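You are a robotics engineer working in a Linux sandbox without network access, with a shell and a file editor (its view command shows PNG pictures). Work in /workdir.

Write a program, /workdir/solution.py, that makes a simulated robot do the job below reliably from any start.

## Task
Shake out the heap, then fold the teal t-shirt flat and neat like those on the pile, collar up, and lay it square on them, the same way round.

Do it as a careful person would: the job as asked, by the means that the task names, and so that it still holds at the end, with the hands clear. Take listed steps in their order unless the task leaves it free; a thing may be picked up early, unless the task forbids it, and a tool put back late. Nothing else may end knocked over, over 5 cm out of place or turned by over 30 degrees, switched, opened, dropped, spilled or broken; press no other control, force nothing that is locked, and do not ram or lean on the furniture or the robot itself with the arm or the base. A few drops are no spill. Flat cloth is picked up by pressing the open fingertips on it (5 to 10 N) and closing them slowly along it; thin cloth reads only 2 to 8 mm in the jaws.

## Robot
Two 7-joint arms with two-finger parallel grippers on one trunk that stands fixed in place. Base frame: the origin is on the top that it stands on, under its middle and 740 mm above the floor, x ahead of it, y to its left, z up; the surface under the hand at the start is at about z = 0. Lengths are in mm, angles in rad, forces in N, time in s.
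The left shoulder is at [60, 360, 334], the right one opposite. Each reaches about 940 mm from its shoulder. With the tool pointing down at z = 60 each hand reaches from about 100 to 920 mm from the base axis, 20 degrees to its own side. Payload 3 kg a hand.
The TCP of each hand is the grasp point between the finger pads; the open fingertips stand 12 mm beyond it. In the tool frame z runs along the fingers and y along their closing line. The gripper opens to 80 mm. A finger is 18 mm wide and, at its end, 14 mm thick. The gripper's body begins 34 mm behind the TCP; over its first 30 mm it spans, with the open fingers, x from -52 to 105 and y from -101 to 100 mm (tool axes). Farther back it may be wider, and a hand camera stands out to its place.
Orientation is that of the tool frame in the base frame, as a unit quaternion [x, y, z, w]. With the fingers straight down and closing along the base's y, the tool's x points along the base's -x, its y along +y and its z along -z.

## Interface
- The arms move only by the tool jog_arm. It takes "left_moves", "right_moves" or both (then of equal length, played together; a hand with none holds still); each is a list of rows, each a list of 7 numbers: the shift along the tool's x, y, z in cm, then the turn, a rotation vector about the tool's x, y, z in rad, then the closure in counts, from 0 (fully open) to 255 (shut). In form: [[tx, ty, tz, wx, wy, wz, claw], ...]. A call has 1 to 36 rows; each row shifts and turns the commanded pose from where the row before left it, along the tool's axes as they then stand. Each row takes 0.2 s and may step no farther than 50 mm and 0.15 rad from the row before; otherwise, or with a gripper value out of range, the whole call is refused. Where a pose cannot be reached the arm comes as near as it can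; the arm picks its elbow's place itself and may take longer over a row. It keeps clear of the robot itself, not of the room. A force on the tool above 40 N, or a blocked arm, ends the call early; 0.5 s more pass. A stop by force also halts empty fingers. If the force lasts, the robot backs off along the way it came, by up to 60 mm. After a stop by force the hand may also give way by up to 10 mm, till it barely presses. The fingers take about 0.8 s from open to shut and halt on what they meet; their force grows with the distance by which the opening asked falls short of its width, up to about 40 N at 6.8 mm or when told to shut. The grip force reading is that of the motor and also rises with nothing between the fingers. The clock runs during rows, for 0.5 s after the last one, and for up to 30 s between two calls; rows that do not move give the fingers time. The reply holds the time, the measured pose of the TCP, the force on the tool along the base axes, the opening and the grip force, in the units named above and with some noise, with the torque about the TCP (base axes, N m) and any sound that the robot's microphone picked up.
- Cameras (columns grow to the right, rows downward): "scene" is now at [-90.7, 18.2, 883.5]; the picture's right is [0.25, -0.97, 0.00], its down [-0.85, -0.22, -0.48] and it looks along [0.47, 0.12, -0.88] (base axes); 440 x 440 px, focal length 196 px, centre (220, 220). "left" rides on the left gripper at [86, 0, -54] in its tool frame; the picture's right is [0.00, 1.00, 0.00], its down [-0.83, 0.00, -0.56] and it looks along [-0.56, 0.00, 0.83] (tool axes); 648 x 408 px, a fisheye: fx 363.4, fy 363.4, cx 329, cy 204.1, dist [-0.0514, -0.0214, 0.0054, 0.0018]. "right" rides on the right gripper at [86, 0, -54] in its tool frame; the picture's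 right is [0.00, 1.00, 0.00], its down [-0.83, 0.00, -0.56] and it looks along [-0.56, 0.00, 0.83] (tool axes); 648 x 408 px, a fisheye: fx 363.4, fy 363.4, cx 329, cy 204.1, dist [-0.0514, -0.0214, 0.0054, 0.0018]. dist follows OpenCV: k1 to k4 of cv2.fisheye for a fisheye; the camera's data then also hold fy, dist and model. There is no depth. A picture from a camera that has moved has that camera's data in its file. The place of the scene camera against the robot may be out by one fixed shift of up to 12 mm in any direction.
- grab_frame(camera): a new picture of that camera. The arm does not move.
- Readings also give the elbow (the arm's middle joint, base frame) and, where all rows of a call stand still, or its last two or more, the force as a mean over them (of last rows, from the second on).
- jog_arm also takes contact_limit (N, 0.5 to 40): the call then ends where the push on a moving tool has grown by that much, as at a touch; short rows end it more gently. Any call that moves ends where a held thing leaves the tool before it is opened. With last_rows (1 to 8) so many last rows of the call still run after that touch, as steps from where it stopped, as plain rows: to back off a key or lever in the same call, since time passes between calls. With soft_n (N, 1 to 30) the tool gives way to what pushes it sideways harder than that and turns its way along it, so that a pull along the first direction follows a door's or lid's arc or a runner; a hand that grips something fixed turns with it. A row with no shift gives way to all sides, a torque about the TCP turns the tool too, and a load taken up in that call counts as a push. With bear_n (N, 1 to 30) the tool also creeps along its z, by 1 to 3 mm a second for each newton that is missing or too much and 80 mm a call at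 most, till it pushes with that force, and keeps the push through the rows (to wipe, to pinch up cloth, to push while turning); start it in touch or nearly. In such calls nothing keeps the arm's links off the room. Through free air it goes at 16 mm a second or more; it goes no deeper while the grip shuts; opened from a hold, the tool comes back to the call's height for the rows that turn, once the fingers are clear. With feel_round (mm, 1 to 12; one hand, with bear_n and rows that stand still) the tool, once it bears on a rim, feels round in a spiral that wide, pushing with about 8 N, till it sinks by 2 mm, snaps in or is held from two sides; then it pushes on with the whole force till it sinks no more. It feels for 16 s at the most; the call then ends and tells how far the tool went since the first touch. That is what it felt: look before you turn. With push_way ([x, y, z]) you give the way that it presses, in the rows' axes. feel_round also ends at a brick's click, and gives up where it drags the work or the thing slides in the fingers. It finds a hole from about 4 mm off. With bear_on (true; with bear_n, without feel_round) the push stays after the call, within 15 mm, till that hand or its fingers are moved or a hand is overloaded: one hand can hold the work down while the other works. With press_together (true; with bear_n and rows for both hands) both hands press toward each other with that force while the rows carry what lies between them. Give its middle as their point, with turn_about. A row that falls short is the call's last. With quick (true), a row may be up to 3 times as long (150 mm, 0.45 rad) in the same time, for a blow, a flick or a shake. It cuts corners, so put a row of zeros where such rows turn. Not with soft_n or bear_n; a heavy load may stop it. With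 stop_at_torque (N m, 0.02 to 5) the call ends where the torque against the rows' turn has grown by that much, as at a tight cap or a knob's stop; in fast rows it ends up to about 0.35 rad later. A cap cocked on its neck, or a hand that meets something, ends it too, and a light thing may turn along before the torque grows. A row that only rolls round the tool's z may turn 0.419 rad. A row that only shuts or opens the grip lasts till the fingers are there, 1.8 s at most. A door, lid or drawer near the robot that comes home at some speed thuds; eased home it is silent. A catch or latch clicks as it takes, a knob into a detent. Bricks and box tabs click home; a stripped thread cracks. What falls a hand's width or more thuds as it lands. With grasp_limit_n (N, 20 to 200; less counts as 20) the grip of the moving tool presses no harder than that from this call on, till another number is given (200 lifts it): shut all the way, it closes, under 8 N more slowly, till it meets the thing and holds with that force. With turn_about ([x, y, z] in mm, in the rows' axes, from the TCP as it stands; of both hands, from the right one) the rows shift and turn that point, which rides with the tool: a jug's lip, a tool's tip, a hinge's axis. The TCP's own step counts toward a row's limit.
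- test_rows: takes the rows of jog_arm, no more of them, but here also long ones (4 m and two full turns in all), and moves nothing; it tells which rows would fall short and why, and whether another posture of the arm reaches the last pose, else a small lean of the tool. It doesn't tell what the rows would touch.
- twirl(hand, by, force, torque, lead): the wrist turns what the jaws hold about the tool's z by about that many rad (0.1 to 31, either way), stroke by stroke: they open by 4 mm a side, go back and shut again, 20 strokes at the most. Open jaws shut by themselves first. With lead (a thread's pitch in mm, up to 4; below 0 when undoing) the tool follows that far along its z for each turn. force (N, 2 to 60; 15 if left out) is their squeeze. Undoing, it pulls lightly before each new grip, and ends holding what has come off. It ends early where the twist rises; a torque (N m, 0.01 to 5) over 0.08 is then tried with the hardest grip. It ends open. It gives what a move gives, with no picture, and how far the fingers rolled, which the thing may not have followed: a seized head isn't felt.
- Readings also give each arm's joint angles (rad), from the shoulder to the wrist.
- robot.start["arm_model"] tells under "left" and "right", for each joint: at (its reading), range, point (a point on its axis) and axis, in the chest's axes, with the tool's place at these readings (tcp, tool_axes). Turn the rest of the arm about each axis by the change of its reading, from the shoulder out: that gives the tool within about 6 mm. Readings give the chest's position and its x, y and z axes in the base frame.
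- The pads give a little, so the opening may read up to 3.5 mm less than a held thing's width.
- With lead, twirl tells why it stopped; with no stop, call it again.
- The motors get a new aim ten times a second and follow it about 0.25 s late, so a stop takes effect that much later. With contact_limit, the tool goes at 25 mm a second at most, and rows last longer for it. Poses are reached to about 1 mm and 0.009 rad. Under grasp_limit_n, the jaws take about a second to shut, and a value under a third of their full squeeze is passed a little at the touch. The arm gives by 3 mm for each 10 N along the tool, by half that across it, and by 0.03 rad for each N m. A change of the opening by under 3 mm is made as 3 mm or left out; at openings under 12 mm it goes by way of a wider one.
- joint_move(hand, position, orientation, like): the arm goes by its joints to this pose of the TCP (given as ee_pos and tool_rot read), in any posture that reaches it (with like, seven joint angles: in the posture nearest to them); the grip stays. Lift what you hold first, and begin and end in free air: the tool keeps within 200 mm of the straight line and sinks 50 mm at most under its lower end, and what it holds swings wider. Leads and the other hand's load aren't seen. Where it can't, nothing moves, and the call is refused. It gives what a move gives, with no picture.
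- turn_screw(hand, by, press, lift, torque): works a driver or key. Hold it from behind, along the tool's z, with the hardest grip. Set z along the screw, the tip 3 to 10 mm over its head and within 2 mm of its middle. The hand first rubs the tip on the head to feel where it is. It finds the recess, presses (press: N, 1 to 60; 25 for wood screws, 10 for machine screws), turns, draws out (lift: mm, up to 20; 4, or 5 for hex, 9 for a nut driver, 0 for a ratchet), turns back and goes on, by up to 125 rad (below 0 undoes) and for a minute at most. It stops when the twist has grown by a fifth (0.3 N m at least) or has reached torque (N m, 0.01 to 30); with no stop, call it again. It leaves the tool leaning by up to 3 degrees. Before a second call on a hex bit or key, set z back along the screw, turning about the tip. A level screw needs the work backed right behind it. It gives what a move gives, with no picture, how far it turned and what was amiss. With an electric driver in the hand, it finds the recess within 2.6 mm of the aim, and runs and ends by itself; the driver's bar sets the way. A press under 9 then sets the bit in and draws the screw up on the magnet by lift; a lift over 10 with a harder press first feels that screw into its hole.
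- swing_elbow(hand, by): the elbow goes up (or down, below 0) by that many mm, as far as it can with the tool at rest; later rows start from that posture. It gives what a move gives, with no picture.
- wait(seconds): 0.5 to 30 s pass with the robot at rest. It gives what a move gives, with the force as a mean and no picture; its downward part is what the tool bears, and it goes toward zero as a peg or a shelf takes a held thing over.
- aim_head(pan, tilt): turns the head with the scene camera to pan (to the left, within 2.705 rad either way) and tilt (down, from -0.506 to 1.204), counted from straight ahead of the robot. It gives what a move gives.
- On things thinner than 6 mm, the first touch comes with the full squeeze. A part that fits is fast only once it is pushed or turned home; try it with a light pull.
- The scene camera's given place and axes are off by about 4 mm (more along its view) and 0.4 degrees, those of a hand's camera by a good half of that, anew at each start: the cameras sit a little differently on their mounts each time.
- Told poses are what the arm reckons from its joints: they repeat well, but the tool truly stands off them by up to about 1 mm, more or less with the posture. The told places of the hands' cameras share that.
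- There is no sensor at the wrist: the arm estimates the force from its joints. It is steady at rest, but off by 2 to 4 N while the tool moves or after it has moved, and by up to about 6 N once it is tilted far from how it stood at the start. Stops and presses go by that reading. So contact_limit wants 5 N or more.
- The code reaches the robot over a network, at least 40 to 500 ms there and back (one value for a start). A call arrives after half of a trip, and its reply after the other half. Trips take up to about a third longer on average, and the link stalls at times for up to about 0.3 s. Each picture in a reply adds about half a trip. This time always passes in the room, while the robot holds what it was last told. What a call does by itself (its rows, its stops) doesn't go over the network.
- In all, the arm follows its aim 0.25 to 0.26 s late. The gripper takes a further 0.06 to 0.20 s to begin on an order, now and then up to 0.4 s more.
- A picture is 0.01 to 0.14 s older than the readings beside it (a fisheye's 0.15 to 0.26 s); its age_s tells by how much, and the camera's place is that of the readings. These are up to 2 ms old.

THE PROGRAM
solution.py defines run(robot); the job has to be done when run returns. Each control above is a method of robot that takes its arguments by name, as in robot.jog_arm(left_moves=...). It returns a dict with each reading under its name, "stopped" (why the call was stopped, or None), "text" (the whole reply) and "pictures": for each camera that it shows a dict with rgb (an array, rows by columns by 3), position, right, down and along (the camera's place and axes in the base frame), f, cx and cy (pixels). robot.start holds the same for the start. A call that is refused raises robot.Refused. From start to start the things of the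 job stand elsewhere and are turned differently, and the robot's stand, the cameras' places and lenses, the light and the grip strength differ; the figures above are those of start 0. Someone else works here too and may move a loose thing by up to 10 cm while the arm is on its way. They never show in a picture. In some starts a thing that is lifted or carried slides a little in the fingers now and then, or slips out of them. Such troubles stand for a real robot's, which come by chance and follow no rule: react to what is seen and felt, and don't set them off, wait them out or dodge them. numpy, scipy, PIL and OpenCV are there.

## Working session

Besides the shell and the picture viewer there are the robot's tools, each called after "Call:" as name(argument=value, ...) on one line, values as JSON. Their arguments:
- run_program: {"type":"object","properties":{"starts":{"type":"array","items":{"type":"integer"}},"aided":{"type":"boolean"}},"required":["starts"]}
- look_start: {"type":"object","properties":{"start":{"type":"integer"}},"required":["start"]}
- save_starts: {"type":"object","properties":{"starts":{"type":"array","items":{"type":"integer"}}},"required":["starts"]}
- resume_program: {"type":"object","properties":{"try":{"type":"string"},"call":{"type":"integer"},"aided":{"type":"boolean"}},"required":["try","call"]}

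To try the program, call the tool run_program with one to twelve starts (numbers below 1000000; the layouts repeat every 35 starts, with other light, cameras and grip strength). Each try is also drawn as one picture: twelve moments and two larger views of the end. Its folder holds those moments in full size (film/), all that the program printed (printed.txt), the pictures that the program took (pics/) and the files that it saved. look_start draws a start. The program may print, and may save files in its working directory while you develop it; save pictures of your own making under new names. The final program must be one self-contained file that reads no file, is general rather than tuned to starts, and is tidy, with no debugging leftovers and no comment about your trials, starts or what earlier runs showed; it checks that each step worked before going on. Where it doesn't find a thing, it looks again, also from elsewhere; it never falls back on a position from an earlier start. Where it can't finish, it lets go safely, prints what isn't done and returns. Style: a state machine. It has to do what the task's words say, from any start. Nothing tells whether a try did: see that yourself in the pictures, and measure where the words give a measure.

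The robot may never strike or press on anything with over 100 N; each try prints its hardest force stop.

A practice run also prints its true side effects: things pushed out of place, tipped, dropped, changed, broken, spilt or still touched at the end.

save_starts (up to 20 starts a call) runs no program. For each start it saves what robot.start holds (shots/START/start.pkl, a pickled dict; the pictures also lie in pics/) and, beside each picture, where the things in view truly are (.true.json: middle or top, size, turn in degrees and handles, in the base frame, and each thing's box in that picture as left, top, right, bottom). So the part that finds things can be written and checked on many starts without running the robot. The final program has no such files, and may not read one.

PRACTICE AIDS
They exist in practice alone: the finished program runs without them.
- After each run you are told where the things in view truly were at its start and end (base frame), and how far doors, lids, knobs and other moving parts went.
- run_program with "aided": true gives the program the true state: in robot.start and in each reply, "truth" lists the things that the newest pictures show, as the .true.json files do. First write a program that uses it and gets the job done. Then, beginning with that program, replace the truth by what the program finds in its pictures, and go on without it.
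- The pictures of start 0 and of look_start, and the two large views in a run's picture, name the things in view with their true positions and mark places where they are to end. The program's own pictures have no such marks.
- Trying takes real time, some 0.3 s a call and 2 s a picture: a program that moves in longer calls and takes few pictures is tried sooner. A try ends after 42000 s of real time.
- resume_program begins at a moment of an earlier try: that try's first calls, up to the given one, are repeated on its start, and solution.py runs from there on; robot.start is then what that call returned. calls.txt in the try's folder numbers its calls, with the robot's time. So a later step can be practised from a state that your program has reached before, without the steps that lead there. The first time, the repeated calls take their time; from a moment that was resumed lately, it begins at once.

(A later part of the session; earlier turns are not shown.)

```bash
cd /workdir && ls && ls runs | tail -30 && wc -l src/*.py dev/*.py && cat dev/exp.py
```

```text
dev
ov
pics
runs
shots
solution.py
src
start0
019_start27
019_start28
019_start30
019_start6
019_start8
020_start0
020_start105
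020_start35
020_start70
021_start1
021_start11
021_start2
021_start21
021_start27
021_start3
021_start30
021_start4
021_start5
022_start14
022_start15
022_start16
022_start17
022_start18
022_start19
022_start2
022_start23
022_start25
022_start27
022_start29
022_start30
    96 src/a_head.py
   201 src/b_vision.py
   147 src/c_model.py
   203 src/d_arms.py
   117 src/e_strokes.py
   673 src/f_job.py
    32 dev/armdata.py
    87 dev/base.py
    15 dev/close.py
    58 dev/debug.py
     8 dev/ed.py
    19 dev/edges.py
    14 dev/ends.py
    43 dev/exp.py
    23 dev/exp_batch.py
    27 dev/fartips.py
    15 dev/final.py
    18 dev/flaps.py
    30 dev/folds.py
    17 dev/geo.py
    27 dev/halves.py
    22 dev/hems.py
    30 dev/kin.py
    28 dev/lays.py
    22 dev/layview.py
    92 dev/mock.py
    19 dev/places.py
    22 dev/presses.py
    23 dev/seq.py
    13 dev/sleeves.py
    21 dev/spreads.py
    17 dev/spreadshow.py
    18 dev/spreadview.py
    14 dev/tauts.py
    22 dev/tight.py
    13 dev/tr.py
    24 dev/turnovers.py
    19 dev/view.py
  2289 total
_look = Job.look
def look(s, *a, **k):
    c = _look(s, *a, **k)
    if s.folded and s.last_check == s.check_sides:
        f = c.squared(s.frame, {g: OPEN_SIDE for g in (1, -1) if g not in s.folded} or {1: FOLDED_SIDE, -1: FOLDED_SIDE})
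        log("   sides", s.folded, [c.side(f, g, (30, 120, 210, 300, 370)).round().astype(int).tolist() for g in (1, -1)], "collar", c.collar(f).round().astype(int).tolist())
    if s.last_check == s.check_packet: log("   packet", np.round(fit_box(c.outline, s.frame[2])[1:]))
    return c
Job.look = look
_tip = Job.sleeve_tip
def sleeve_tip(s, sign):
    r = _tip(s, sign); log("   sleeve", r.round()); return r
Job.sleeve_tip = sleeve_tip
_lap = Job.look_at_pile
def look_at_pile(s, near, top):
    r = _lap(s, near, top)
    if r and top > PILE_TOP:
        o, g = (to_frame(s.pile, p) for p in r); log("   onpile", o.min(0).round(), o.max(0).round(), "print", (g - s.pile_print).round())
    return r
Job.look_at_pile = look_at_pile
_fop = Job.fault_on_pile
def fault_on_pile(s):
    r = _fop(s); log("   fault", r)
    with contextlib.suppress(Trouble):
        pose = np.r_[to_world(s.pile, 0, -230), 120, s.pile[2] + np.pi / 2, -0.45, 0]
        s.arms.travel({"right": raised(pose, 150), "left": PARKED["left"]}, claw=0); s.arms.move({"right": [pose]})
        from PIL import Image
        Image.fromarray(np.asarray(s.robot.r.grab_frame(camera="right")["pictures"]["right"]["rgb"], np.uint8)).save("side_%d.png" % s.counts["carries"]); s.robot.n += 1; log("   %d grab_frame {'camera': 'right'} side" % s.robot.n)
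        s.arms.move({"right": [raised(pose, 150)]})
        if r is None and START % 2:
            for al in (-25, 15):
                pose = np.r_[to_world(s.pile, al, 0), 130, s.pile[2], 0, 0]
                s.arms.move({"right": [pose]}, claw_for(30)); s.arms.move({"right": [raised(pose, -45)]}, step=20.0); s.arms.touch_down(["right"]); s.arms.move({"right": [pose]})
            s.photograph(s.pile[:2], 450)
    return r
Job.fault_on_pile = fault_on_pile
_ov = Job.overview
def overview(s):
    r = _ov(s)
    if s.pile is None: pickle.dump(r[0], open("overview.pkl", "wb"))
    return r
Job.overview = overview
def stop(job, state, history): return job.arms.reading["time"] > 430 and state.__name__ in ("pick_up", "turn_over", "regrip", "take_off") or job.counts["troubles"] > 4
```

```bash
cd /workdir && cat src/f_job.py
```

```text
# ---------------------------------------------------------------- the job
# Outlines of one half of the shirt: (along, across, how far that point has to lie inside the table's edge).

LINE_OUTLINE = [(10, 0, 20), (50, 90, 20), (180, 90, 0), (320, 60, 0)]
SPREAD_OUTLINE = [(0, 0, 35), (0, 160, 35), (150, 160, 0), (300, 215, -20), (330, 100, -20), (330, 0, -20)]
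FLAT_OUTLINE = [(0, 0, 10), (0, 160, 15), (125, 160, -10), (ARMPIT, 195, -15), (*CUFF, -10), (380, 160, -15),
                (BODY_LENGTH, 50, -15), (BODY_LENGTH, 0, -15)]
HOPELESS = -65


class Job:
    def __init__(self, robot):
        self.robot = robot
        self.arms = Arms(robot, self.above_pile)
        self.pile = None          # frame: its middle, pointing from the collar to the fold
        self.pile_print = None    # the middle of the print, in that frame
        self.home = None          # where the pile belongs, while its board is slid aside
        self.aside = None         # where the pile is still to be slid to make room
        self.table = self.room = None
        self.places = None        # frames where the shirt can be folded, and their scores
        self.where = None         # about where the shirt is
        self.cloth = None         # the last look at it
        self.spread_at = None     # the frame at which it has just been spread
        self.frame = None         # its frame, once it lies flat
        self.folded = []          # the sides that are folded in
        self.packet = None        # frame and width of the folded shirt
        self.next_tip = None      # where to pick it up next, if that is known
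        self.tip_way = 0.0        # the way in which the tip pointed that one hand holds
        self.counts = collections.Counter()
        self.shunned = []         # pinches after which something went wrong
        self.last_check = self.survey
        self.missing, self.trouble = "the shirt is not folded", "none"

    # ------------------------------------------------------------ looking

    def above_pile(self, points):
        """How far points of a hand are clear of the table and the pile, counted double."""
        if self.pile is None:
            return 2 * points[..., 2]
        return 2 * np.maximum(beside(self.pile, PILE_SIZE, points), points[..., 2] - PILE_TOP + 4)

    def room_at(self, points):
        return self.table.sample(self.room, points)

    def photograph(self, centre, height):
        """A picture from above a place, by a hand that holds nothing."""
        arms, options = self.arms, []
        free = [hand for hand in HANDS if not arms.holds(hand)]
        for hand, yaw, lower, aside, back in itertools.product(free, (0, 0.4, -0.4), (0, 60, 120), (0, 80, 160), (0, 100)):
            pose = np.array([centre[0] + 25 - back, centre[1] + aside * SIDE[hand], height - lower, yaw, 0.45 - back / height, 0])
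            pose[:3] -= CAMERA_MOUNT @ tool_axes(pose)
            other = OTHER[hand]
            balls, slack = arm_shape(hand, pose, self.above_pile)
            others, _ = arm_shape(other, PARKED[other] if other in free else arms.pose[other], self.above_pile)
            cost = 10 * abs(yaw) + (lower + aside + 2 * back) / 8 + norm(pose[:3] - arms.pose[hand][:3]) / 200
            options.append((min(slack, clearance(balls, others), ENOUGH) - cost, hand, pose))
        _, hand, pose = max(options, key=lambda option: option[0])
        with contextlib.suppress(FellShort):
            arms.travel({h: pose if h == hand else PARKED[h] for h in free}, claw=0)
        if len(free) == 2:
            arms.straighten(free)
        return self.robot.grab_frame(camera=hand)["pictures"][hand]

    def overview(self):
        """The whole table in the scene camera, with the arms out of the way."""
        self.arms.travel(PARKED, claw=0)
        self.robot.aim_head(pan=0.0, tilt=0.95)
        return [self.robot.grab_frame(camera="scene")["pictures"]["scene"]]

    def shirt_in(self, cameras, centre, reach, step=2.0):
        """The largest piece of teal that is not the pile, or None."""
        plan = Plan(cameras, centre, reach, 5.0, step)
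        corners = box(self.pile, *np.add(PILE_SIZE, 24))
        hidden = [corners]
        for camera in cameras:
            eye = np.asarray(camera["position"])
            hidden.append(eye[:2] + (corners - eye[:2]) * (eye[2] - 5) / (eye[2] - PILE_TOP))
        pile = plan.inside(cv2.convexHull(np.vstack(hidden).astype(np.float32))[:, 0])
        blobs = plan.blobs(plan.teal & ~pile & (self.room_at(plan.points) > -150), 2500)
        return Cloth(plan, blobs[0]) if blobs else None

    def look(self, height=600, whole=True):
        """Look at the shirt; again from elsewhere if it is not, or not wholly, in the picture."""
        cameras, centre = [], self.where
        for _ in range(3):
            cameras.append(self.photograph(centre, height))
            cloth = self.shirt_in(cameras, self.where, 430)
            if cloth is None:
                if not whole:
                    break
                afar = self.shirt_in(self.overview(), (400, 0), 800, 5.0)
                if afar is None:
                    break
                cameras, centre, self.where = [], afar.middle, afar.middle
                continue
            cut = cloth.mask & cloth.plan.grown(~cloth.plan.seen, 6)
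            if not whole or not cut.any():
                break
            centre = (cloth.middle + cloth.plan.points[cut].mean(0)) / 2
        if cloth is None:
            raise Trouble("the shirt is not to be seen")
        self.cloth, self.where = cloth, (cloth.outline.min(0) + cloth.outline.max(0)) / 2
        return cloth

    def look_at_pile(self, near, top):
        """From above a place: the outline of the nearest pile and the middle of the print on it, or None."""
        camera = self.photograph(near, 450)
        plan = Plan([camera], near, 300, top - 12, 1.5)
        blobs = [plan.hull(blob) for blob in plan.blobs(plan.teal, 12000)]
        blob = min(blobs, key=lambda blob: norm(plan.points[blob].mean(0) - near), default=None)
        if blob is None or plan.area(plan.print_on(blob)) < 1500:
            return None
        return plan.outline(blob), plan.points[plan.print_on(blob)].mean(0)

    def find_pile(self, near, top=PILE_TOP, leeway=15):
        """Measure the pile, if it is about there and of its size; tell whether it was."""
        for _ in range(2):
            sight = self.look_at_pile(near, top)
            if sight is None:
                return False
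            outline, gears = sight
            near = outline.mean(0)
            frame, *size = fit_box(outline, bearing(gears - near))
            if abs(np.subtract(size, PILE_SIZE)).max() < leeway:
                self.pile, self.pile_print = frame, to_frame(frame, gears)
                return True
        return False

    # ------------------------------------------------------------ choosing places and hands

    def fit(self, frames, outline):
        """About 0 for frames at which an outline lies well on the table and clear of the pile, else less."""
        outline = np.r_[outline, np.add(outline[1:], outline[:-1]) / 2]
        along, across, margin = np.r_[outline, outline * (1, -1, 1)].T
        points = to_world(frames[:, None], along, across)
        inner = to_world(frames[:, None], along, across / 3)
        room = np.minimum(self.room_at(points) - margin, beside(self.pile, PILE_SIZE, np.array([points, inner])).min(0) - 35)
        return (np.minimum(room.min(-1), 0) + 0.8 * np.minimum(room - 30, 0).mean(-1)
                - 0.03 * norm(points.mean(1) - (420, 0)))

    def choose(self, paths, bonus=0, least=-15, **options):
        """The best candidate among strokes, as its number and the poses of the hands that take part."""
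        scores, poses = best_hold(paths, self.above_pile, shunned=self.shunned, **options)
        best = np.argmax(scores + bonus)
        if scores[best] < least:
            raise OutOfReach("the arms cannot reach")
        return best, {hand: way[best] for hand, way in poses.items() if not np.isnan(way[best]).any()}

    def pile_wanted(self, packet=None):
        """Where the pile has to be for both hands to lay the shirt on it: where it is, or more to its right."""
        shifts, slants = np.array([(0, 0), *itertools.product(range(40, 440, 20), (0, MOST_SLANT))]).T
        piles = slid(self.pile, -shifts, slants)
        paths = [path[:, 6:] for path in carry_strokes(piles, piles)]
        scores = np.minimum(best_hold(paths, lambda points: 2 * points[..., 2], hands=HANDS)[0], 18)
        scores[1:] -= 6 + 8 * self.counts["pushes"] - np.minimum(self.room_at(piles[1:, :2]) - 100, 0)
        if packet is not None:
            struck = np.array([beside(board_under(pile), BOARD_SIZE, packet).min() < 8 for pile in piles[1:]])
            scores[1:][np.logical_or.accumulate(struck.reshape(-1, 2)).ravel()] = -np.inf
        return piles[np.argmax(scores - 0.04 * shifts - 25 * slants)]

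    def folding_slack(self, frames):
        """How well the arms reach every fold of a shirt that lies flat at these frames."""
        length, width = PACKET_SIZE
        fold = BODY_LENGTH - length
        pile = self.pile_wanted()
        carry = carry_strokes(np.c_[to_world(frames, fold, 0), frames[:, 2]], pile)
        packet = to_world(frames[:, None], np.linspace(fold, BODY_LENGTH, 5).repeat(2), np.tile((0.5, -0.5), 5) * width)
        scores = [np.minimum(2 * beside(board_under(pile), BOARD_SIZE, packet).min(-1) - 40, ENOUGH),
                  best_hold([path[:, 1:8] for path in carry], self.above_pile, hands=HANDS)[0],
                  best_hold(half_strokes(frames, [(10, 66), (10, -66)], fold), self.above_pile)[0] + 8]
        for sign in (1, -1):
            scores.append(best_hold(side_strokes(frames, sign, (14, 146), (330, 205)), self.above_pile, side_turns(sign))[0])
        return np.min(scores, 0) + 0.05 * (np.sum(scores, 0) - len(scores) * ENOUGH)

    def hem_slack(self, frames):
        """How well the arms can lay a shirt out by its hem at these frames."""
        stops = ((BODY_LENGTH + 20, 480), (230, 230), (14, 22))
        paths = [stroke(*[(to_world(frames, along, across), height, frames[:, 2]) for along, height in stops])
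                 for across in (146, -146)]
        return best_hold(paths, self.above_pile)[0]

    def find_places(self):
        """Where the shirt can be laid flat so that every fold is in reach."""
        frames, scores = search(lambda frames: self.fit(frames, FLAT_OUTLINE) - 2 * abs(frames[:, 2] - self.pile[2]),
                                lambda frames: np.minimum(self.hem_slack(frames), self.folding_slack(frames)),
                                self.pile[2] + np.radians(np.arange(-90, 91, 10)))
        good = scores > scores[0] - 12
        self.places = frames[good], scores[good]
        return scores[0]

    def room_wanted(self):
        """Where to slide the pile first if the table is too tight for folding, else None."""
        pile, aside = self.pile, None
        score = self.find_places()
        for farther in slid(pile, np.arange(40, 210, 10)):
            if self.room_at(box(farther, *PILE_SIZE)).min() < -15 or best_push(farther, pile, HANDS)[0] < 5:
                break
            aside = farther
        if score > -8 or aside is None:
            return None
        places, self.pile = self.places, aside
        gain = self.find_places() - score
        self.places, self.pile = places, pile
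        return aside if gain > 8 else None

    def hem_corner(self, sign):
        """Where to pinch the hem's corner on one side, in the shirt's frame."""
        local = to_frame(self.frame, self.cloth.outline)
        local = local[local[:, 0] < 120]
        return local[np.argmax(sign * local[:, 1] - local[:, 0])] + (4, -14 * sign)

    def sleeve_tip(self, sign):
        """The middle of the outermost piece of outline of one sleeve, in the shirt's frame."""
        local = to_frame(self.frame, self.cloth.outline)
        local = local[local[:, 0] > ARMPIT - 40]
        return local[sign * local[:, 1] > (sign * local[:, 1]).max() - 22].mean(0)

    def edges(self, sign, along):
        return self.cloth.side(self.frame, sign, along)

    def too_wide(self, sign):
        """By how much a folded side lies too far out, at places along the part that will be on top."""
        along = np.arange(170, 370, 10)
        return self.edges(sign, along) - np.polyval(FOLDED_SIDE, along)

    # ------------------------------------------------------------ moves that several states share

    def lay(self, stops, hanging, step=46.0):
        """Lift the cloth by the first way points until it hangs still, lay it out and let go."""
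        self.arms.move(part(stops, 0, hanging), step=step, rest=3)
        self.arms.check_hold(stops)
        self.arms.move(part(stops, hanging, -2), step=step)
        self.arms.check_hold(stops)
        self.arms.let_go(part(stops, -2))

    def flip(self, stops, opening):
        self.arms.pinch(stops, opening)
        self.arms.move(part(stops, 2, -2), step=32.0)
        self.arms.check_hold(stops)
        self.arms.let_go(part(stops, -2))

    def slide_board(self, goal):
        """Push the board with a free hand until the pile is at this frame."""
        arms = self.arms
        free = [hand for hand in HANDS if not arms.holds(hand)]
        score, hand, poses = best_push(self.pile, goal, free)
        if score < -40:
            raise OutOfReach("the pile's board is out of reach")
        arms.travel({h: poses[0] if h == hand else PARKED[h] for h in free}, claw=0)
        arms.move({hand: poses[1:2]}, step=30.0)
        arms.move({hand: poses[2:3]}, step=6.0)
        if self.home is None:
            self.home = self.pile
        arms.move({hand: poses[3:4]}, step=12.0, rest=1)
        self.pile = goal
        arms.move({hand: poses[4:]}, step=25.0)

    def hold_high(self, hand, place):
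        """Let the shirt hang free from one hand, as near above a place as the arm likes."""
        held = self.arms.pose[hand]
        places = place + np.array(list(itertools.product((0, 60, -60), repeat=2)))
        closing = held[3] + np.pi / 2 + bearing(places - SHOULDER[hand][:2]) - bearing(held[:2] - SHOULDER[hand][:2])
        path = stroke((held[:2], held[2] + 200, held[3] + np.pi / 2), (held[:2], 520, held[3] + np.pi / 2), (places, 560, closing))
        self.arms.move(self.choose([path], -0.1 * norm(places - place), -60, hands=[hand], held=self.arms.pose)[1])
        self.arms.check_hold([hand])

    # ------------------------------------------------------------ states: shaking out

    def survey(self):
        """Find the pile, the heap and the free part of the table."""
        self.table = plan = Plan(self.overview(), (400, 0), 800, 0.0, 5.0)
        blobs = [blob for blob in plan.blobs(plan.teal, 8000) if 100 < plan.points[blob].mean(0)[0] < 800][:2]
        blobs.sort(key=lambda blob: -plan.area(plan.print_on(plan.hull(blob))))
< truncated lines 276-373 >
... between both hands, shake it so that it unrolls, and lay it down."""
        arms = self.arms
        grips = [arms.pose[hand][:2] for hand in HANDS]
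        closing = [arms.pose[hand][3] + np.pi / 2 for hand in HANDS]
        wanted = self.places[0][0, 2] + np.pi
        span = min(1.2 * norm(arms.pose["left"][:3] - arms.pose["right"][:3]), CUFF_SPAN) / 2

        def strokes(frames):
            return [path[:, 2:] for path in lay_strokes(frames, grips, closing, 380, (-27, 320, span), (310, 35, span - 5))]

        def arms_for(frames):
            corners = [stroke((to_world(frames, 14, across), PRESS, frames[:, 2])) for across in (-146, 146)]
            return np.minimum(best_hold(strokes(frames), self.above_pile, hands=HANDS, held=arms.pose)[0],
                              best_hold(corners, self.above_pile, hem_turns(), HANDS)[0]) - 15 * abs(wrap(frames[:, 2] - wanted))

        frames, _ = search(lambda frames: self.fit(frames, SPREAD_OUTLINE), arms_for, wanted + np.radians(np.arange(-60, 61, 10)))
        self.last_check, self.where, self.counts["turnovers"] = self.assess, to_world(frames[0], 170, 0), 0
        _, stops = self.choose(strokes(frames[:1]), hands=HANDS, held=arms.pose)
        arms.move(part(stops, 0, 4))
        arms.pull_taut(10)
        arms.move(part(stops, 3, 4))
        arms.jerk(HANDS, 110)
        self.lay(part(stops, 3), 1)
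        self.spread_at = frames[0]
        return self.assess

    def assess(self):
        """See how far the shirt lies open, and go on from there."""
        self.last_check, self.folded, self.counts["tucks"] = self.assess, [], 0
        cloth, turnovers = self.look(), self.counts["turnovers"]
        frame, misfit = cloth.find_hem()
        if misfit > 8:
            return self.regrip if self.spread_at is not None and self.counts["regrips"] < 2 else self.pick_up
        self.frame = cloth.squared(frame, {1: OPEN_SIDE, -1: OPEN_SIDE})
        collar = cloth.collar(self.frame)[:, 0].max()
        shoulders = cloth.end(self.frame, 1, (-130, -90, 90, 130)) - collar + (47, 27, 27, 47)
        sleeve = min(abs(self.sleeve_tip(sign)[1]) for sign in (1, -1))
        short = max(BODY_LENGTH - 10 - collar, -shoulders.min(), 2.5 * misfit)
        again = self.turn_over if turnovers < 5 + cloth.print_shows else self.pick_up
        if cloth.print_shows or short > 16 + turnovers or sleeve < BODY_WIDTH / 2 + 3:
            return again
        if self.folding_slack(self.frame[None]) < min(-15, self.places[1][0] - 20) - 4 * turnovers:
            return again
        self.spread_at = None
        if sleeve < CUFF[1] - 26:
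            return self.draw_sleeve if self.counts["draws"] < 3 else again
        return self.fold_side

    def draw_sleeve(self):
        """Draw a sleeve out that lies doubled up."""
        self.counts["draws"] += 1
        along, across = min(map(self.sleeve_tip, (1, -1)), key=lambda tip: abs(tip[1]))
        sign = np.sign(across)
        path = flip_stroke(self.frame[None], (along, across - 4 * sign), (CUFF[0], sign * (CUFF[1] - 10)), np.pi / 2, 28, 6)
        self.flip(self.choose([path], turns=[(0, 0.6, -0.6)])[1], 26)
        return self.assess

    def regrip(self):
        """The two grips were not both sleeves: pair the tip that hung lowest with the one that belongs to it."""
        cloth = self.cloth
        along, across = to_frame(self.spread_at, cloth.outline).T
        self.spread_at = None
        self.counts["regrips"] += 1
        lowest = cloth.tip(-along)
        ends = [cloth.tip(sign * across + 0.7 * along) for sign in (1, -1)]
        if along.min() > 135:
            return self.pick_up
        if not cloth.is_cuff(lowest[0]):
            other = min(ends, key=lambda end: abs(norm(end[0] - lowest[0]) - 0.88 * BODY_WIDTH))
            middle, line = (lowest[0] + other[0]) / 2, bearing(lowest[0] - other[0])
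            self.frame = np.r_[middle, line + np.pi / 2 * np.sign(wrap(bearing(cloth.middle - middle) - line))]
            return self.turn_over
        other = max(ends, key=lambda end: norm(end[0] - lowest[0]))
        paths = [stroke(*(((tip - 18 * way)[None], height, bearing(way)) for height in (CLEAR, PRESS))) for tip, way in (lowest, other)]
        try:
            _, stops = self.choose(paths, least=0, turns=[(0, 0.6, -0.6)] * 2)
        except OutOfReach:
            return self.pick_up
        self.arms.pinch(stops, 40)
        return self.spread

    def turn_over(self):
        """Hang the shirt from its hem and lay it out on its other face: chest down at a place for folding."""
        self.spread_at = None
        grips = [to_world(self.frame, *self.hem_corner(sign)) for sign in (1, -1)]
        chest_up = self.cloth.print_shows or not self.counts["turnovers"]
        frames, scores = self.places
        reachable = best_hold(turn_over_strokes(frames, grips, self.frame[2]), self.above_pile, hem_turns())[0] > -15
        if chest_up and reachable.any():
            frames, scores = frames[reachable], scores[reachable]
        else:
            wanted = frames[0, 2] + (0 if chest_up else np.pi)

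            def arms_for(frames):
                slack = best_hold(turn_over_strokes(frames, grips, self.frame[2]), self.above_pile, hem_turns())[0]
                return np.minimum(slack, 25) - 25 * abs(wrap(frames[:, 2] - wanted))

            frames, scores = search(lambda frames: self.fit(frames, FLAT_OUTLINE), arms_for,
                                    self.frame[2] + np.radians(np.arange(80, 281, 10)))
            frames, scores = frames[:1], scores[:1]
        try:
            best, stops = self.choose(turn_over_strokes(frames, grips, self.frame[2]), 2 * scores, turns=hem_turns())
        except OutOfReach:
            return self.pick_up
        self.arms.pinch(stops, 30)
        self.counts["turnovers"] += 1
        self.counts["draws"] = 0
        self.where = to_world(frames[best], BODY_LENGTH / 2, 0)
        self.lay(part(stops, 2), 4)
        return self.assess

    # ------------------------------------------------------------ states: folding

    def fold_side(self):
        """Fold one side of the body in, with its sleeve."""
        frame = self.frame
        sign = -self.folded[0] if self.folded else 1 if to_frame(frame, self.pile[:2])[1] > 0 else -1
        sleeve = self.sleeve_tip(sign) * (1, sign) - (0, 8)
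        corner = 16, np.median(self.edges(sign, (40, 50, 60))) - 13
        wider = np.clip(-0.6 * np.median(self.too_wide(-sign)), -10, 10) if self.folded else 4
        strokes = side_strokes(frame[None], sign, corner, sleeve, wider, 10)
        self.flip(self.choose(strokes, turns=side_turns(sign))[1], 36)
        self.folded.append(sign)
        return self.check_sides

    def check_sides(self):
        """See that the folded sides are straight and that no sleeve sticks out."""
        self.last_check = self.check_sides
        cloth = self.look()
        sides = {-self.folded[0]: OPEN_SIDE} if len(self.folded) == 1 else dict.fromkeys((1, -1), FOLDED_SIDE)
        self.frame = cloth.squared(self.frame, sides)
        errors = [self.too_wide(sign) for sign in self.folded]
        if np.percentile(np.abs([*errors, sum(errors)]), 75, axis=1).max() > 20:
            return self.assess
        if cloth.collar(self.frame)[:, 0].max() < BODY_LENGTH - 45:
            return self.assess
        if self.stray() is not None:
            return self.tuck if self.counts["tucks"] < 4 else self.assess
        return self.fold_half if len(self.folded) == 2 else self.fold_side

    def stray(self):
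        """The point of a sleeve that sticks out past a folded side, or None."""
        along = np.arange(200, 370, 4)
        for sign in self.folded:
            edges = self.edges(sign, along)
            if edges.max() > np.median(self.edges(sign, np.arange(120, 230, 10))) + 17:
                return along[edges > edges.max() - 3].mean(), sign * edges.max()
        return None

    def tuck(self):
        """Turn a stray sleeve in."""
        self.counts["tucks"] += 1
        along, across = self.stray()
        path = flip_stroke(self.frame[None], (along, across - 7 * np.sign(across)), (along, 25 * np.sign(across)), 0, 48, 8)
        path[:, 1, 2] += 4
        self.flip(self.choose([path], turns=[(0, 0.4, -0.4)])[1], 30)
        return self.check_sides

    def fold_half(self):
        """Fold the hem up to the shoulders."""
        cloth, frame = self.cloth, self.frame
        crease = cloth.collar(frame)[:, 0].max() - PACKET_SIZE[0]
        corners = [sign * (np.median(self.edges(sign, (25, 35, 45))) - 17) for sign in (1, -1)]
        paths = half_strokes(frame[None], [(cloth.end(frame, -1, [across])[0] + 10, across) for across in corners], crease, 14)
        for path in paths:
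            path[:, 1, 2] += 3
        self.flip(self.choose(paths, turns=[(0, 0.4, -0.4)] * 2)[1], 42)
        self.where = to_world(frame, crease + PACKET_SIZE[0] / 2, 0)
        return self.check_packet

    def check_packet(self):
        """Measure the pile anew, and see that the folded shirt is of its size."""
        self.last_check = self.check_packet
        if not self.find_pile(self.pile[:2]):
            raise Trouble("the pile is not to be seen")
        cloth = self.look(450)
        frame, *size = fit_box(cloth.outline, self.frame[2])
        if abs(np.subtract(size, PILE_SIZE)).max() > 25:
            return self.pick_up
        self.frame = frame
        fold = np.median(cloth.end(frame, -1, np.arange(-70, 71, 10)))
        left, right = (np.median(self.edges(sign, fold + np.arange(20, 50, 5))) for sign in (1, -1))
        self.packet = np.r_[to_world(frame, fold, (left - right) / 2), frame[2]], left + right
        self.missing = "the folded shirt is not on the pile"
        return self.bring_pile

    # ------------------------------------------------------------ states: onto the pile

    def bring_pile(self):
        """Slide the pile's board nearer, unless both hands reach over it."""
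        goal = self.pile_wanted(self.cloth.outline)
        if np.allclose(goal, self.pile):
            return self.carry
        self.counts["pushes"] += 1
        self.slide_board(goal)
        return self.check_packet

    def carry(self):
        """Lift the folded shirt by the corners of its fold and lay it on the pile, chest up."""
        frame, width = self.packet
        _, stops = self.choose(carry_strokes(frame[None], self.pile[None], width), least=-30, hands=HANDS)
        self.arms.pinch(stops, 60)
        self.last_check = self.check_pile
        self.lay(part(stops, 2), 5, 30.0)
        self.counts["carries"] += 1
        self.counts["pushes"] = 0
        return self.check_pile

    def fault_on_pile(self):
        """What is wrong with the shirt on the pile, or None."""
        prints = []
        for sign in (1, -1):  # what droops over a side shows only from straight above that side
            sight = self.look_at_pile(to_world(self.pile, -70, sign * PILE_SIZE[1] / 2), PILE_TOP + 24)
            if sight is None:
                return "the shirt does not lie chest up on the pile"
            outline, gears = (to_frame(self.pile, points) for points in sight)
            if abs(outline[:, 0]).max() > PILE_SIZE[0] / 2 + 21 or (sign * outline[:, 1]).max() > PILE_SIZE[1] / 2 + 17:
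                return "the shirt sticks out over the pile's edge"
            prints.append(gears)
        if abs(np.mean(prints, 0) - self.pile_print).max() > 22:
            return "the shirt does not lie square on the pile"
        return None

    def check_pile(self):
        """See that the shirt has left the table and lies square on the pile, with nothing sticking out."""
        self.last_check = self.check_pile
        astray = self.shirt_in(self.overview(), (400, 0), 800, 5.0)
        if astray is not None and astray.area > 12000:
            self.where, self.missing = astray.middle, "the shirt is not folded"
            return self.pick_up
        self.missing = self.fault_on_pile()
        if self.missing and self.counts["carries"] < 3:
            return self.take_off
        return self.return_pile

    def take_off(self):
        """Take the shirt off the pile by its collar, to begin anew."""
        self.where = self.pile[:2]
        grip = to_world(self.pile[None], -60, 0)
        path = stroke((grip, PILE_TOP + CLEAR, self.pile[2]), (grip, PILE_TOP + 36, self.pile[2]))
        self.arms.pinch(self.choose([path], turns=[(0, np.pi / 2)])[1], 40)
        self.tip_way, self.missing = self.pile[2] + np.pi, "the shirt is not folded"
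        return self.shake

    def return_pile(self):
        """Slide the board back to where it was, and take the hands away."""
        self.last_check = self.return_pile
        if self.home is not None and abs(to_frame(self.pile, self.home[:2])[1]) > 20:
            self.slide_board(self.home)
            self.find_pile(self.home[:2], PILE_TOP + 24, 30)
            return self.return_pile
        self.home = None
        self.arms.travel(PARKED, claw=0)
        return None

    # ------------------------------------------------------------ states: when something goes wrong

    def recover(self):
        """Keep one hand's hold if the cloth hangs from it; else open the hands, lift them clear and look again."""
        arms = self.arms
        self.counts["troubles"] += 1
        self.shunned.append(arms.last_pinch)
        arms.last_pinch = {}
        holder = next((hand for hand in HANDS if arms.holds(hand) and arms.pose[hand][2] > 200), None)
        if holder and self.counts["troubles"] % 3:
            arms.release([OTHER[holder]])
            self.tip_way = arms.pose[holder][3] + np.pi / 2
            return self.shake
        arms.release(HANDS)
        for hand in HANDS:
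            arms.go_upright(hand, PARKED[hand])
        if self.last_check in (self.assess, self.check_sides, self.check_packet) and not self.counts["troubles"] % 3:
            return self.pick_up
        return self.last_check

    def give_up(self):
        self.last_check = self.give_up
        self.arms.release(HANDS)
        return self.return_pile

    def work(self, state, most_steps, most_troubles):
        """Run the states from this one on; tell whether they came to their end."""
        self.counts["troubles"] = 0
        for _ in range(most_steps):
            try:
                state = state()
            except (Trouble, self.robot.Refused) as trouble:
                state, self.trouble = self.recover, str(trouble)
            if state is None or self.counts["troubles"] > most_troubles:
                break
        return state is None


def run(robot):
    job = Job(robot)
    if not job.work(job.survey, MOST_STEPS, MOST_TROUBLES):
        job.work(job.give_up, 8, 2)
    if job.missing:
        print(f"Not done: {job.missing}. Last trouble: {job.trouble}.")
    if job.home is not None:
        print("Not done: the pile's board is not back in its place.")
```

```bash
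cd /workdir && sed -n 268,378p src/f_job.py
```

```text
    # ------------------------------------------------------------ states: shaking out

    def survey(self):
        """Find the pile, the heap and the free part of the table."""
        self.table = plan = Plan(self.overview(), (400, 0), 800, 0.0, 5.0)
        blobs = [blob for blob in plan.blobs(plan.teal, 8000) if 100 < plan.points[blob].mean(0)[0] < 800][:2]
        blobs.sort(key=lambda blob: -plan.area(plan.print_on(plan.hull(blob))))
        for pile, heap in itertools.permutations(blobs, 2):
            if self.find_pile(plan.points[pile].mean(0)):
                self.where = plan.points[heap].mean(0)
                self.room = find_room(plan, heap, beside(board_under(self.pile), BOARD_SIZE, plan.points) < 20)
                self.aside = self.room_wanted()
                if self.aside is None and self.places[1][0] < HOPELESS:
                    raise OutOfReach("the table has no room for folding that the arms can reach")
                return self.pick_up
        raise Trouble("the heap and the pile are not both to be seen")

    def pick_up(self):
        """Pinch the tip that sticks out farthest."""
        self.last_check = self.pick_up
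        cloth = self.look()
        reach = norm(cloth.outline - cloth.middle) + np.minimum(self.room_at(cloth.outline), 0)
        if self.next_tip is not None:
            reach += 100 * (norm(cloth.outline - self.next_tip) < 60)
            self.next_tip = None
        hand = "right" if self.pile[1] > 0 else "left"
        for _ in range(4):
            tip, way = cloth.tip(reach)
            grip = (tip - 22 * way)[None]
            path = stroke((grip, 170, bearing(way)), (grip, PRESS, bearing(way)), (grip, 330, bearing(way)))
            for hands in ([hand], [OTHER[hand]]):
                with contextlib.suppress(OutOfReach):
                    self.arms.pinch(self.choose([path], least=0, turns=[(0, 0.5, -0.5)], hands=hands)[1], 40)
                    self.tip_way = bearing(way)
                    return self.shake if self.aside is None else self.make_room
            reach[norm(cloth.outline - tip) < 60] = -np.inf
        raise OutOfReach("no tip of the shirt is in reach")

    def make_room(self):
        """Hold the shirt up with one hand and slide the pile's board out of the way with the other."""
        arms = self.arms
        hand = next(hand for hand in HANDS if arms.holds(hand))
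        yaw, goal, self.aside = arms.pose[hand][3], self.aside, None
        self.hold_high(hand, to_world(self.pile, 0, -460))
        self.tip_way += arms.pose[hand][3] - yaw
        self.slide_board(goal)
        self.find_pile(self.pile[:2])
        self.find_places()
        return self.shake

    def shake(self):
        """Shake the shirt out from one hand and draw it along the table, so that its far tip shows."""
        arms = self.arms
        self.counts["regrips"] = 0
        hand = next(hand for hand in HANDS if arms.holds(hand))
        held = arms.pose[hand]
        closing = self.tip_way + wrap(held[3] + np.pi / 2 - self.tip_way, np.pi)

        def draw(frames):
            along = closing + wrap(frames[:, 2] + np.pi - closing)
            return stroke((held[:2], max(held[2], 250), closing), (frames[:, :2], 610, along), (frames[:, :2], 480, along),
                          (to_world(frames, 200, 0), 305, along), (to_world(frames, 400, 0), 130, along))

        def arms_for(frames):
            line = draw(frames)
            tip = stroke(*[(to_world(frames, 60, across), PRESS, frames[:, 2]) for across in (0, -80, 0, 80, 0)])
            drawn = best_hold([line], self.above_pile, hands=[hand], held=arms.pose)[0]
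            met = best_hold([line[:, [-1] * 5], tip], self.above_pile, [[0], (0, 0.6, -0.6)], [hand, OTHER[hand]])[0]
            return np.minimum(drawn, met) - 8 * abs(wrap(frames[:, 2] - SIDE[hand] * np.pi / 2))

        self.last_check = self.pick_up
        frames, _ = search(lambda frames: self.fit(frames, LINE_OUTLINE), arms_for,
                           SIDE[hand] * np.pi / 2 + np.radians(np.arange(-60, 61, 15)))
        way = self.choose([draw(frames[:1])], hands=[hand], held=arms.pose)[1][hand]
        arms.travel({OTHER[hand]: PARKED[OTHER[hand]]}, claw=0)
        arms.move({hand: way[:2]})
        arms.jerk([hand], 70)
        arms.check_hold([hand])
        arms.move({hand: way[2:]})
        self.where = to_world(frames[0], 100, 0)
        return self.take_far_tip

    def take_far_tip(self):
        """Pinch the tip farthest from the holding hand, on its slimmer side: a sleeve rather than the hem."""
        arms = self.arms
        holder = next(hand for hand in HANDS if arms.holds(hand))
        hand, held = OTHER[holder], arms.pose[holder]
        cloth = self.look(430, whole=False)
        line = np.r_[held[:2], bearing(cloth.middle - held[:2])]
        along, across = to_frame(line, cloth.outline).T
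        line[:2], _ = cloth.tip(along - 0.3 * abs(across))
        if norm(line[:2] - held[:2]) < 300:  # it hangs short, so it is held somewhere in the middle
            arms.release([holder])
            self.next_tip = line[:2]
            return self.pick_up
        sign = min((1, -1), key=lambda sign: cloth.side(line, sign, (-60, -75, -90)).sum())
        grip = to_world(line, -20, sign * np.clip(cloth.side(line, sign, [-20]) - 12, 0, 25))
        path = stroke((grip, CLEAR, line[2]), (grip, PRESS + 2, line[2]))
        kept = stroke(*[(held[None, :2], held[2], held[3] + np.pi / 2)] * 2)
        _, stops = self.choose([kept, path], turns=[[0], (0, 0.6, -0.6)], hands=[holder, hand])
        arms.pinch({hand: stops[hand]}, 40)
        return self.spread

    def spread(self):
        """Stretch the shirt between both hands, shake it so that it unrolls, and lay it down."""
        arms = self.arms
        grips = [arms.pose[hand][:2] for hand in HANDS]
        closing = [arms.pose[hand][3] + np.pi / 2 for hand in HANDS]
        wanted = self.places[0][0, 2] + np.pi
        span = min(1.2 * norm(arms.pose["left"][:3] - arms.pose["right"][:3]), CUFF_SPAN) / 2
```

```bash
cd /workdir && cat src/a_head.py src/b_vision.py
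```

```text
"""Shake out the heaped t-shirt, fold it like those on the pile and lay it on them.

A state machine: each state makes one move with the cloth, looks at the result and
names the next state. Lengths are in mm, angles in rad, all in the base frame.
"""
import collections
import contextlib
import itertools

import cv2
import numpy as np
from scipy.spatial.transform import Rotation

HANDS = ("left", "right")
SIDE = {"left": 1, "right": -1}
OTHER = {"left": "right", "right": "left"}

# The shirt, lying flat. Its own frame starts in the middle of the hem and points to the collar.
BODY_WIDTH = 314
BODY_LENGTH = 432
COLLAR_WIDTH = 94
ARMPIT = 250
CUFF = (325, 225)

# The pile and its board. The pile's frame starts in its middle and points from the collar to the fold.
PILE_SIZE = (222, 184)
PILE_TOP = 51
BOARD_SIZE = (300, 240)
BOARD_MIDDLE = (8, -4)

MOST_STEPS = 180
MOST_TROUBLES = 14


class Trouble(Exception):
    """A step did not go as planned."""


class FellShort(Trouble):
    """An arm could not follow its way."""


class Jolt(Trouble):
    """A move was stopped by what the hand felt."""


class OutOfReach(Trouble):
    """The arms have no good way to make a move."""


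# ---------------------------------------------------------------- plane geometry

def heading(angle):
    return np.stack([np.cos(angle), np.sin(angle)], -1)


def bearing(v):
    return np.arctan2(v[..., 1], v[..., 0])


def norm(v):
    return np.linalg.norm(v, axis=-1)


def unit(v):
    return v / np.maximum(norm(v), 1e-9)[..., None]


def wrap(angle, period=2 * np.pi):
    return (angle + period / 2) % period - period / 2


def to_world(frame, along, across):
    """A frame is (x, y, angle); across counts to the left of its direction."""
    frame = np.asarray(frame, float)
    along, across = np.asarray(along)[..., None], np.asarray(across)[..., None]
    return frame[..., :2] + along * heading(frame[..., 2]) + across * heading(frame[..., 2] + np.pi / 2)


def to_frame(frame, points):
    offset = np.asarray(points, float) - frame[:2]
    return np.stack([offset @ heading(frame[2]), offset @ heading(frame[2] + np.pi / 2)], -1)


def beside(frame, size, points):
    """How far points lie outside a rectangle of this size round the frame's origin."""
    return (abs(to_frame(frame, points[..., :2])) - np.divide(size, 2)).max(-1)


def slid(frame, distance, slant=0.0):
    """The frame moved to its left, by one distance or by each of many, and by a share of that ahead."""
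    return np.insert(to_world(frame, slant * abs(distance), distance), 2, frame[2], -1)


def board_under(pile):
    return np.r_[to_world(pile, *BOARD_MIDDLE), pile[2]]


# ---------------------------------------------------------------- pictures

def project(camera, points):
    """Pixels of points in space; far outside the picture for those that it cannot show."""
    offset = points - np.asarray(camera["position"])
    x, y, z = (offset @ np.asarray(camera[axis]) for axis in ("right", "down", "along"))
    radius = np.hypot(x, y) + 1e-9
    angle = np.arctan2(radius, z)
    if camera.get("model") == "fisheye":
        scale = angle * (1 + sum(k * angle ** (2 * i + 2) for i, k in enumerate(camera["dist"]))) / radius
    else:
        scale = 1 / np.maximum(z, 1e-6)
    pixels = np.stack([camera["cx"] + camera["f"] * scale * x,
                       camera["cy"] + camera.get("fy", camera["f"]) * scale * y], -1)
    return np.where((angle < 1.1)[..., None], pixels, -1e4)


def in_view(camera, pixels):
    """Which pixels lie in the picture and, for a hand's camera, clear of its open fingers."""
    rows, columns = np.shape(camera["rgb"])[:2]
    inside = ((pixels >= 1) & (pixels <= (columns - 2, rows - 2))).all(-1)
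    if camera.get("model") != "fisheye":
        return inside
    x, y = np.moveaxis((pixels - (camera["cx"], camera["cy"])) / camera["f"], -1, 0)
    return inside & ~((y > 0.21) & (abs(x) > 0.3))


class Plan:
    """Pictures redrawn as seen from straight above; columns run along x, rows along y."""

    def __init__(self, cameras, centre, reach, height=0.0, step=2.0):
        self.step = step
        self.origin = np.asarray(centre, float) - reach
        ticks = np.arange(0, 2 * reach, step)
        self.points = self.origin + np.stack(np.meshgrid(ticks, ticks), -1)
        self.rgb = np.zeros(self.points.shape[:2] + (3,), np.float32)
        self.seen = np.zeros(self.points.shape[:2], bool)
        for camera in cameras:
            pixels = project(camera, np.insert(self.points, 2, height, -1)).astype(np.float32)
            fresh = in_view(camera, pixels) & ~self.seen
            self.rgb[fresh] = cv2.remap(np.asarray(camera["rgb"], np.float32), pixels, None, cv2.INTER_LINEAR)[fresh]
            self.seen |= fresh
        self.rgb = cv2.GaussianBlur(self.rgb, (0, 0), 0.8)
        red, green, blue = self.rgb.transpose(2, 0, 1)
        self.teal = self.opened((green - red > 0.15 * (green + red) + 2) & (blue > 0.6 * green), 5)

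    def disc(self, size):
        size = 2 * int(size / self.step / 2) + 1
        return cv2.getStructuringElement(cv2.MORPH_ELLIPSE, (size, size))

    def opened(self, mask, size):
        return cv2.morphologyEx(mask.astype(np.uint8), cv2.MORPH_OPEN, self.disc(size)) > 0

    def grown(self, mask, by):
        return cv2.dilate(mask.astype(np.uint8), self.disc(2 * by)) > 0

    def area(self, mask):
        return mask.sum() * self.step ** 2

    def blobs(self, mask, least):
        """The connected parts of a mask with at least this area, largest first."""
        _, labels, stats, _ = cv2.connectedComponentsWithStats(mask.astype(np.uint8))
        sizes = stats[1:, cv2.CC_STAT_AREA] * self.step ** 2
        return [labels == i + 1 for i in np.argsort(-sizes) if sizes[i] >= least]

    def outline(self, mask):
        contours, _ = cv2.findContours(mask.astype(np.uint8), cv2.RETR_EXTERNAL, cv2.CHAIN_APPROX_NONE)
        return self.origin + self.step * max(contours, key=len)[:, 0]

    def inside(self, polygon):
        corners = np.round((polygon - self.origin) / self.step).astype(np.int32)
        return cv2.fillPoly(np.zeros(self.seen.shape, np.uint8), [corners], 1) > 0

    def hull(self, mask):
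        return self.inside(cv2.convexHull(self.points[mask].astype(np.float32))[:, 0])

    def print_on(self, mask):
        """The gears that are printed on the chest: whatever is not teal well inside a piece of cloth."""
        return self.opened(mask & ~self.teal & ~self.grown(~mask, 8), 9)

    def sample(self, image, points):
        index = np.clip(np.round((points - self.origin) / self.step).astype(int), 0, len(image) - 1)
        return image[index[..., 1], index[..., 0]]


def find_room(plan, cloth, board):
    """For each point of the plan, how far it lies inside the free table top; below 0 outside it."""
    ring = plan.grown(cloth, 70) & ~plan.grown(cloth, 25) & ~board & plan.seen
    colour = np.log(cv2.GaussianBlur(plan.rgb, (0, 0), 1.0) + 8)
    top = np.median(colour[ring], 0)
    light = (colour - top).mean(-1)
    alike = plan.seen & (light > -0.55) & (norm(colour - top - light[..., None]) < 0.12 + 0.25 * norm(top - top.mean()))
    parts = plan.blobs(plan.opened(alike | plan.grown(plan.teal, 25) | board, 45), 150000)
    if not parts:
        raise Trouble("the table is not to be seen")
    bare = max(parts, key=lambda part: (part & ring).sum())
    for hole in plan.blobs(~bare, 0):
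        if plan.area(hole) < 20000:
            bare |= hole
    inner, outer = (cv2.distanceTransform(m.astype(np.uint8), cv2.DIST_L2, 5) for m in (bare, ~bare))
    return plan.step * (inner - outer)


def box(frame, length, width):
    return to_world(frame, np.array([1, 1, -1, -1]) * length / 2, np.array([1, -1, -1, 1]) * width / 2)


def fit_box(points, angle):
    """Frame, length and width of the rectangle that an outline follows, turned about like angle."""
    def misfit(frame):
        local = to_frame(frame, points)
        low, high = np.percentile(local, [4, 96], axis=0)
        return np.minimum(np.minimum(abs(local - low), abs(local - high)).min(-1), 8).mean()

    frame = min((np.array([0, 0, angle + turn]) for turn in np.radians(np.arange(-30, 30, 0.5))), key=misfit)
    local = to_frame(frame, points)
    low, high = np.percentile(local, [2, 98], axis=0)
    frame[:2] = to_world(frame, *(low + high) / 2)
    return frame, *(high - low)


class Cloth:
    """The shirt as one look shows it."""

    def __init__(self, plan, teal):
        self.plan = plan
        self.outline = plan.outline(teal)
        self.mask = plan.inside(self.outline)
        self.middle = plan.points[self.mask].mean(0)
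        self.area = plan.area(self.mask)
        self.print = plan.print_on(self.mask)
        self.print_shows = plan.area(self.print) > 1500

    def tip(self, reach):
        """The point of the outline where reach is greatest, and the way in which it points."""
        tip = self.outline[np.argmax(reach)]
        near = self.plan.points[self.mask & (norm(self.plan.points - tip) < 70)]
        return tip, unit(tip - near.mean(0))

    def find_hem(self):
        """The frame of the edge that looks most like the hem with its two sides, and its misfit."""
        corners = cv2.convexHull(self.outline.astype(np.float32))[:, 0]
        pairs = np.array([(p, q) for p, q in itertools.permutations(corners, 2) if abs(norm(p - q) - BODY_WIDTH) < 45])
        if not len(pairs):
            return None, np.inf
        frames = np.c_[pairs.mean(1), bearing(pairs[:, 0] - pairs[:, 1]) - np.pi / 2]
        sides, half = np.arange(15, 190, 25), BODY_WIDTH / 2 - 2
        stations = to_world(frames[:, None], np.r_[np.zeros(13), sides, sides],
                            np.r_[np.linspace(-half, half, 13), 0 * sides + half, 0 * sides - half])
        edge = np.where(self.mask, *(cv2.distanceTransform(m.astype(np.uint8), cv2.DIST_L2, 5) for m in (self.mask, ~self.mask)))
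        misfit = np.minimum(self.plan.sample(edge, stations) * self.plan.step, 40).mean(-1)
        along, across = (grid.ravel() for grid in np.meshgrid((40, 100, 160), (-120, -60, 0, 60, 120)))
        misfit += 5 * (~self.plan.sample(self.mask, to_world(frames[:, None], along, across))).sum(-1)
        return frames[np.argmin(misfit)], misfit.min()

    def side(self, frame, sign, along):
        """How far the cloth reaches out to one side of the frame at these places along it."""
        local = to_frame(frame, self.outline)
        return np.where(abs(local[:, 0] - np.asarray(along)[:, None]) < 3, sign * local[:, 1], -500).max(-1)

    def end(self, frame, sign, across):
        """Where the cloth ends (sign 1) or begins (-1) along the frame at these places across it."""
        local = to_frame(frame, self.outline)
        return sign * np.where(abs(local[:, 1] - np.asarray(across)[:, None]) < 3, sign * local[:, 0], -900).max(-1)

    def squared(self, frame, sides):
        """The frame moved to the middle of the hem and aimed at the collar.

        sides names the edges to go by, as sign: (slope, half width at the hem).
        """
        along = np.arange(30, 210, 10)
        for _ in range(3):
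            lines = [sign * (straight(along, self.side(frame, sign, along)) - line) for sign, line in sides.items()]
            slope, shift = np.clip(np.mean(lines, 0), (-0.15, -40), (0.15, 40))
            hem = np.clip(np.median(self.end(frame, -1, np.arange(-60, 61, 10))), -60, 60)
            frame = np.r_[to_world(frame, hem, shift), frame[2] + np.arctan(slope)]
        collar = self.collar(frame)
        whole = (abs(collar[0] - collar[1] - (0, COLLAR_WIDTH)) < 9).all()
        return frame + (0, 0, whole * collar[:, 1].mean() / BODY_LENGTH)

    def is_cuff(self, tip):
        """Whether a second corner lies a sleeve's width from this one."""
        disc = self.plan.disc(36)
        filled = cv2.filter2D(self.mask.astype(np.float32), -1, disc / disc.sum())
        beside_tip = self.outline[abs(norm(self.outline - tip) - 92) < 20]
        return (self.plan.sample(filled, beside_tip) < 0.42).any()

    def collar(self, frame):
        """The two points where the collar stands out farthest, in the frame's terms."""
        local = to_frame(frame, self.outline)
        halves = (local[(sign * local[:, 1] > 15) & (sign * local[:, 1] < 85)] for sign in (1, -1))
        return np.array([half[np.argmax(half[:, 0])] if len(half) else (0, 0) for half in halves])


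def straight(x, y):
    """Slope and offset of a line through points, heedless of a few stray ones."""
    first, second = np.triu_indices(len(x), 3)
    slope = np.median((y[second] - y[first]) / (x[second] - x[first]))
    return np.array([slope, np.median(y - slope * x)])
```

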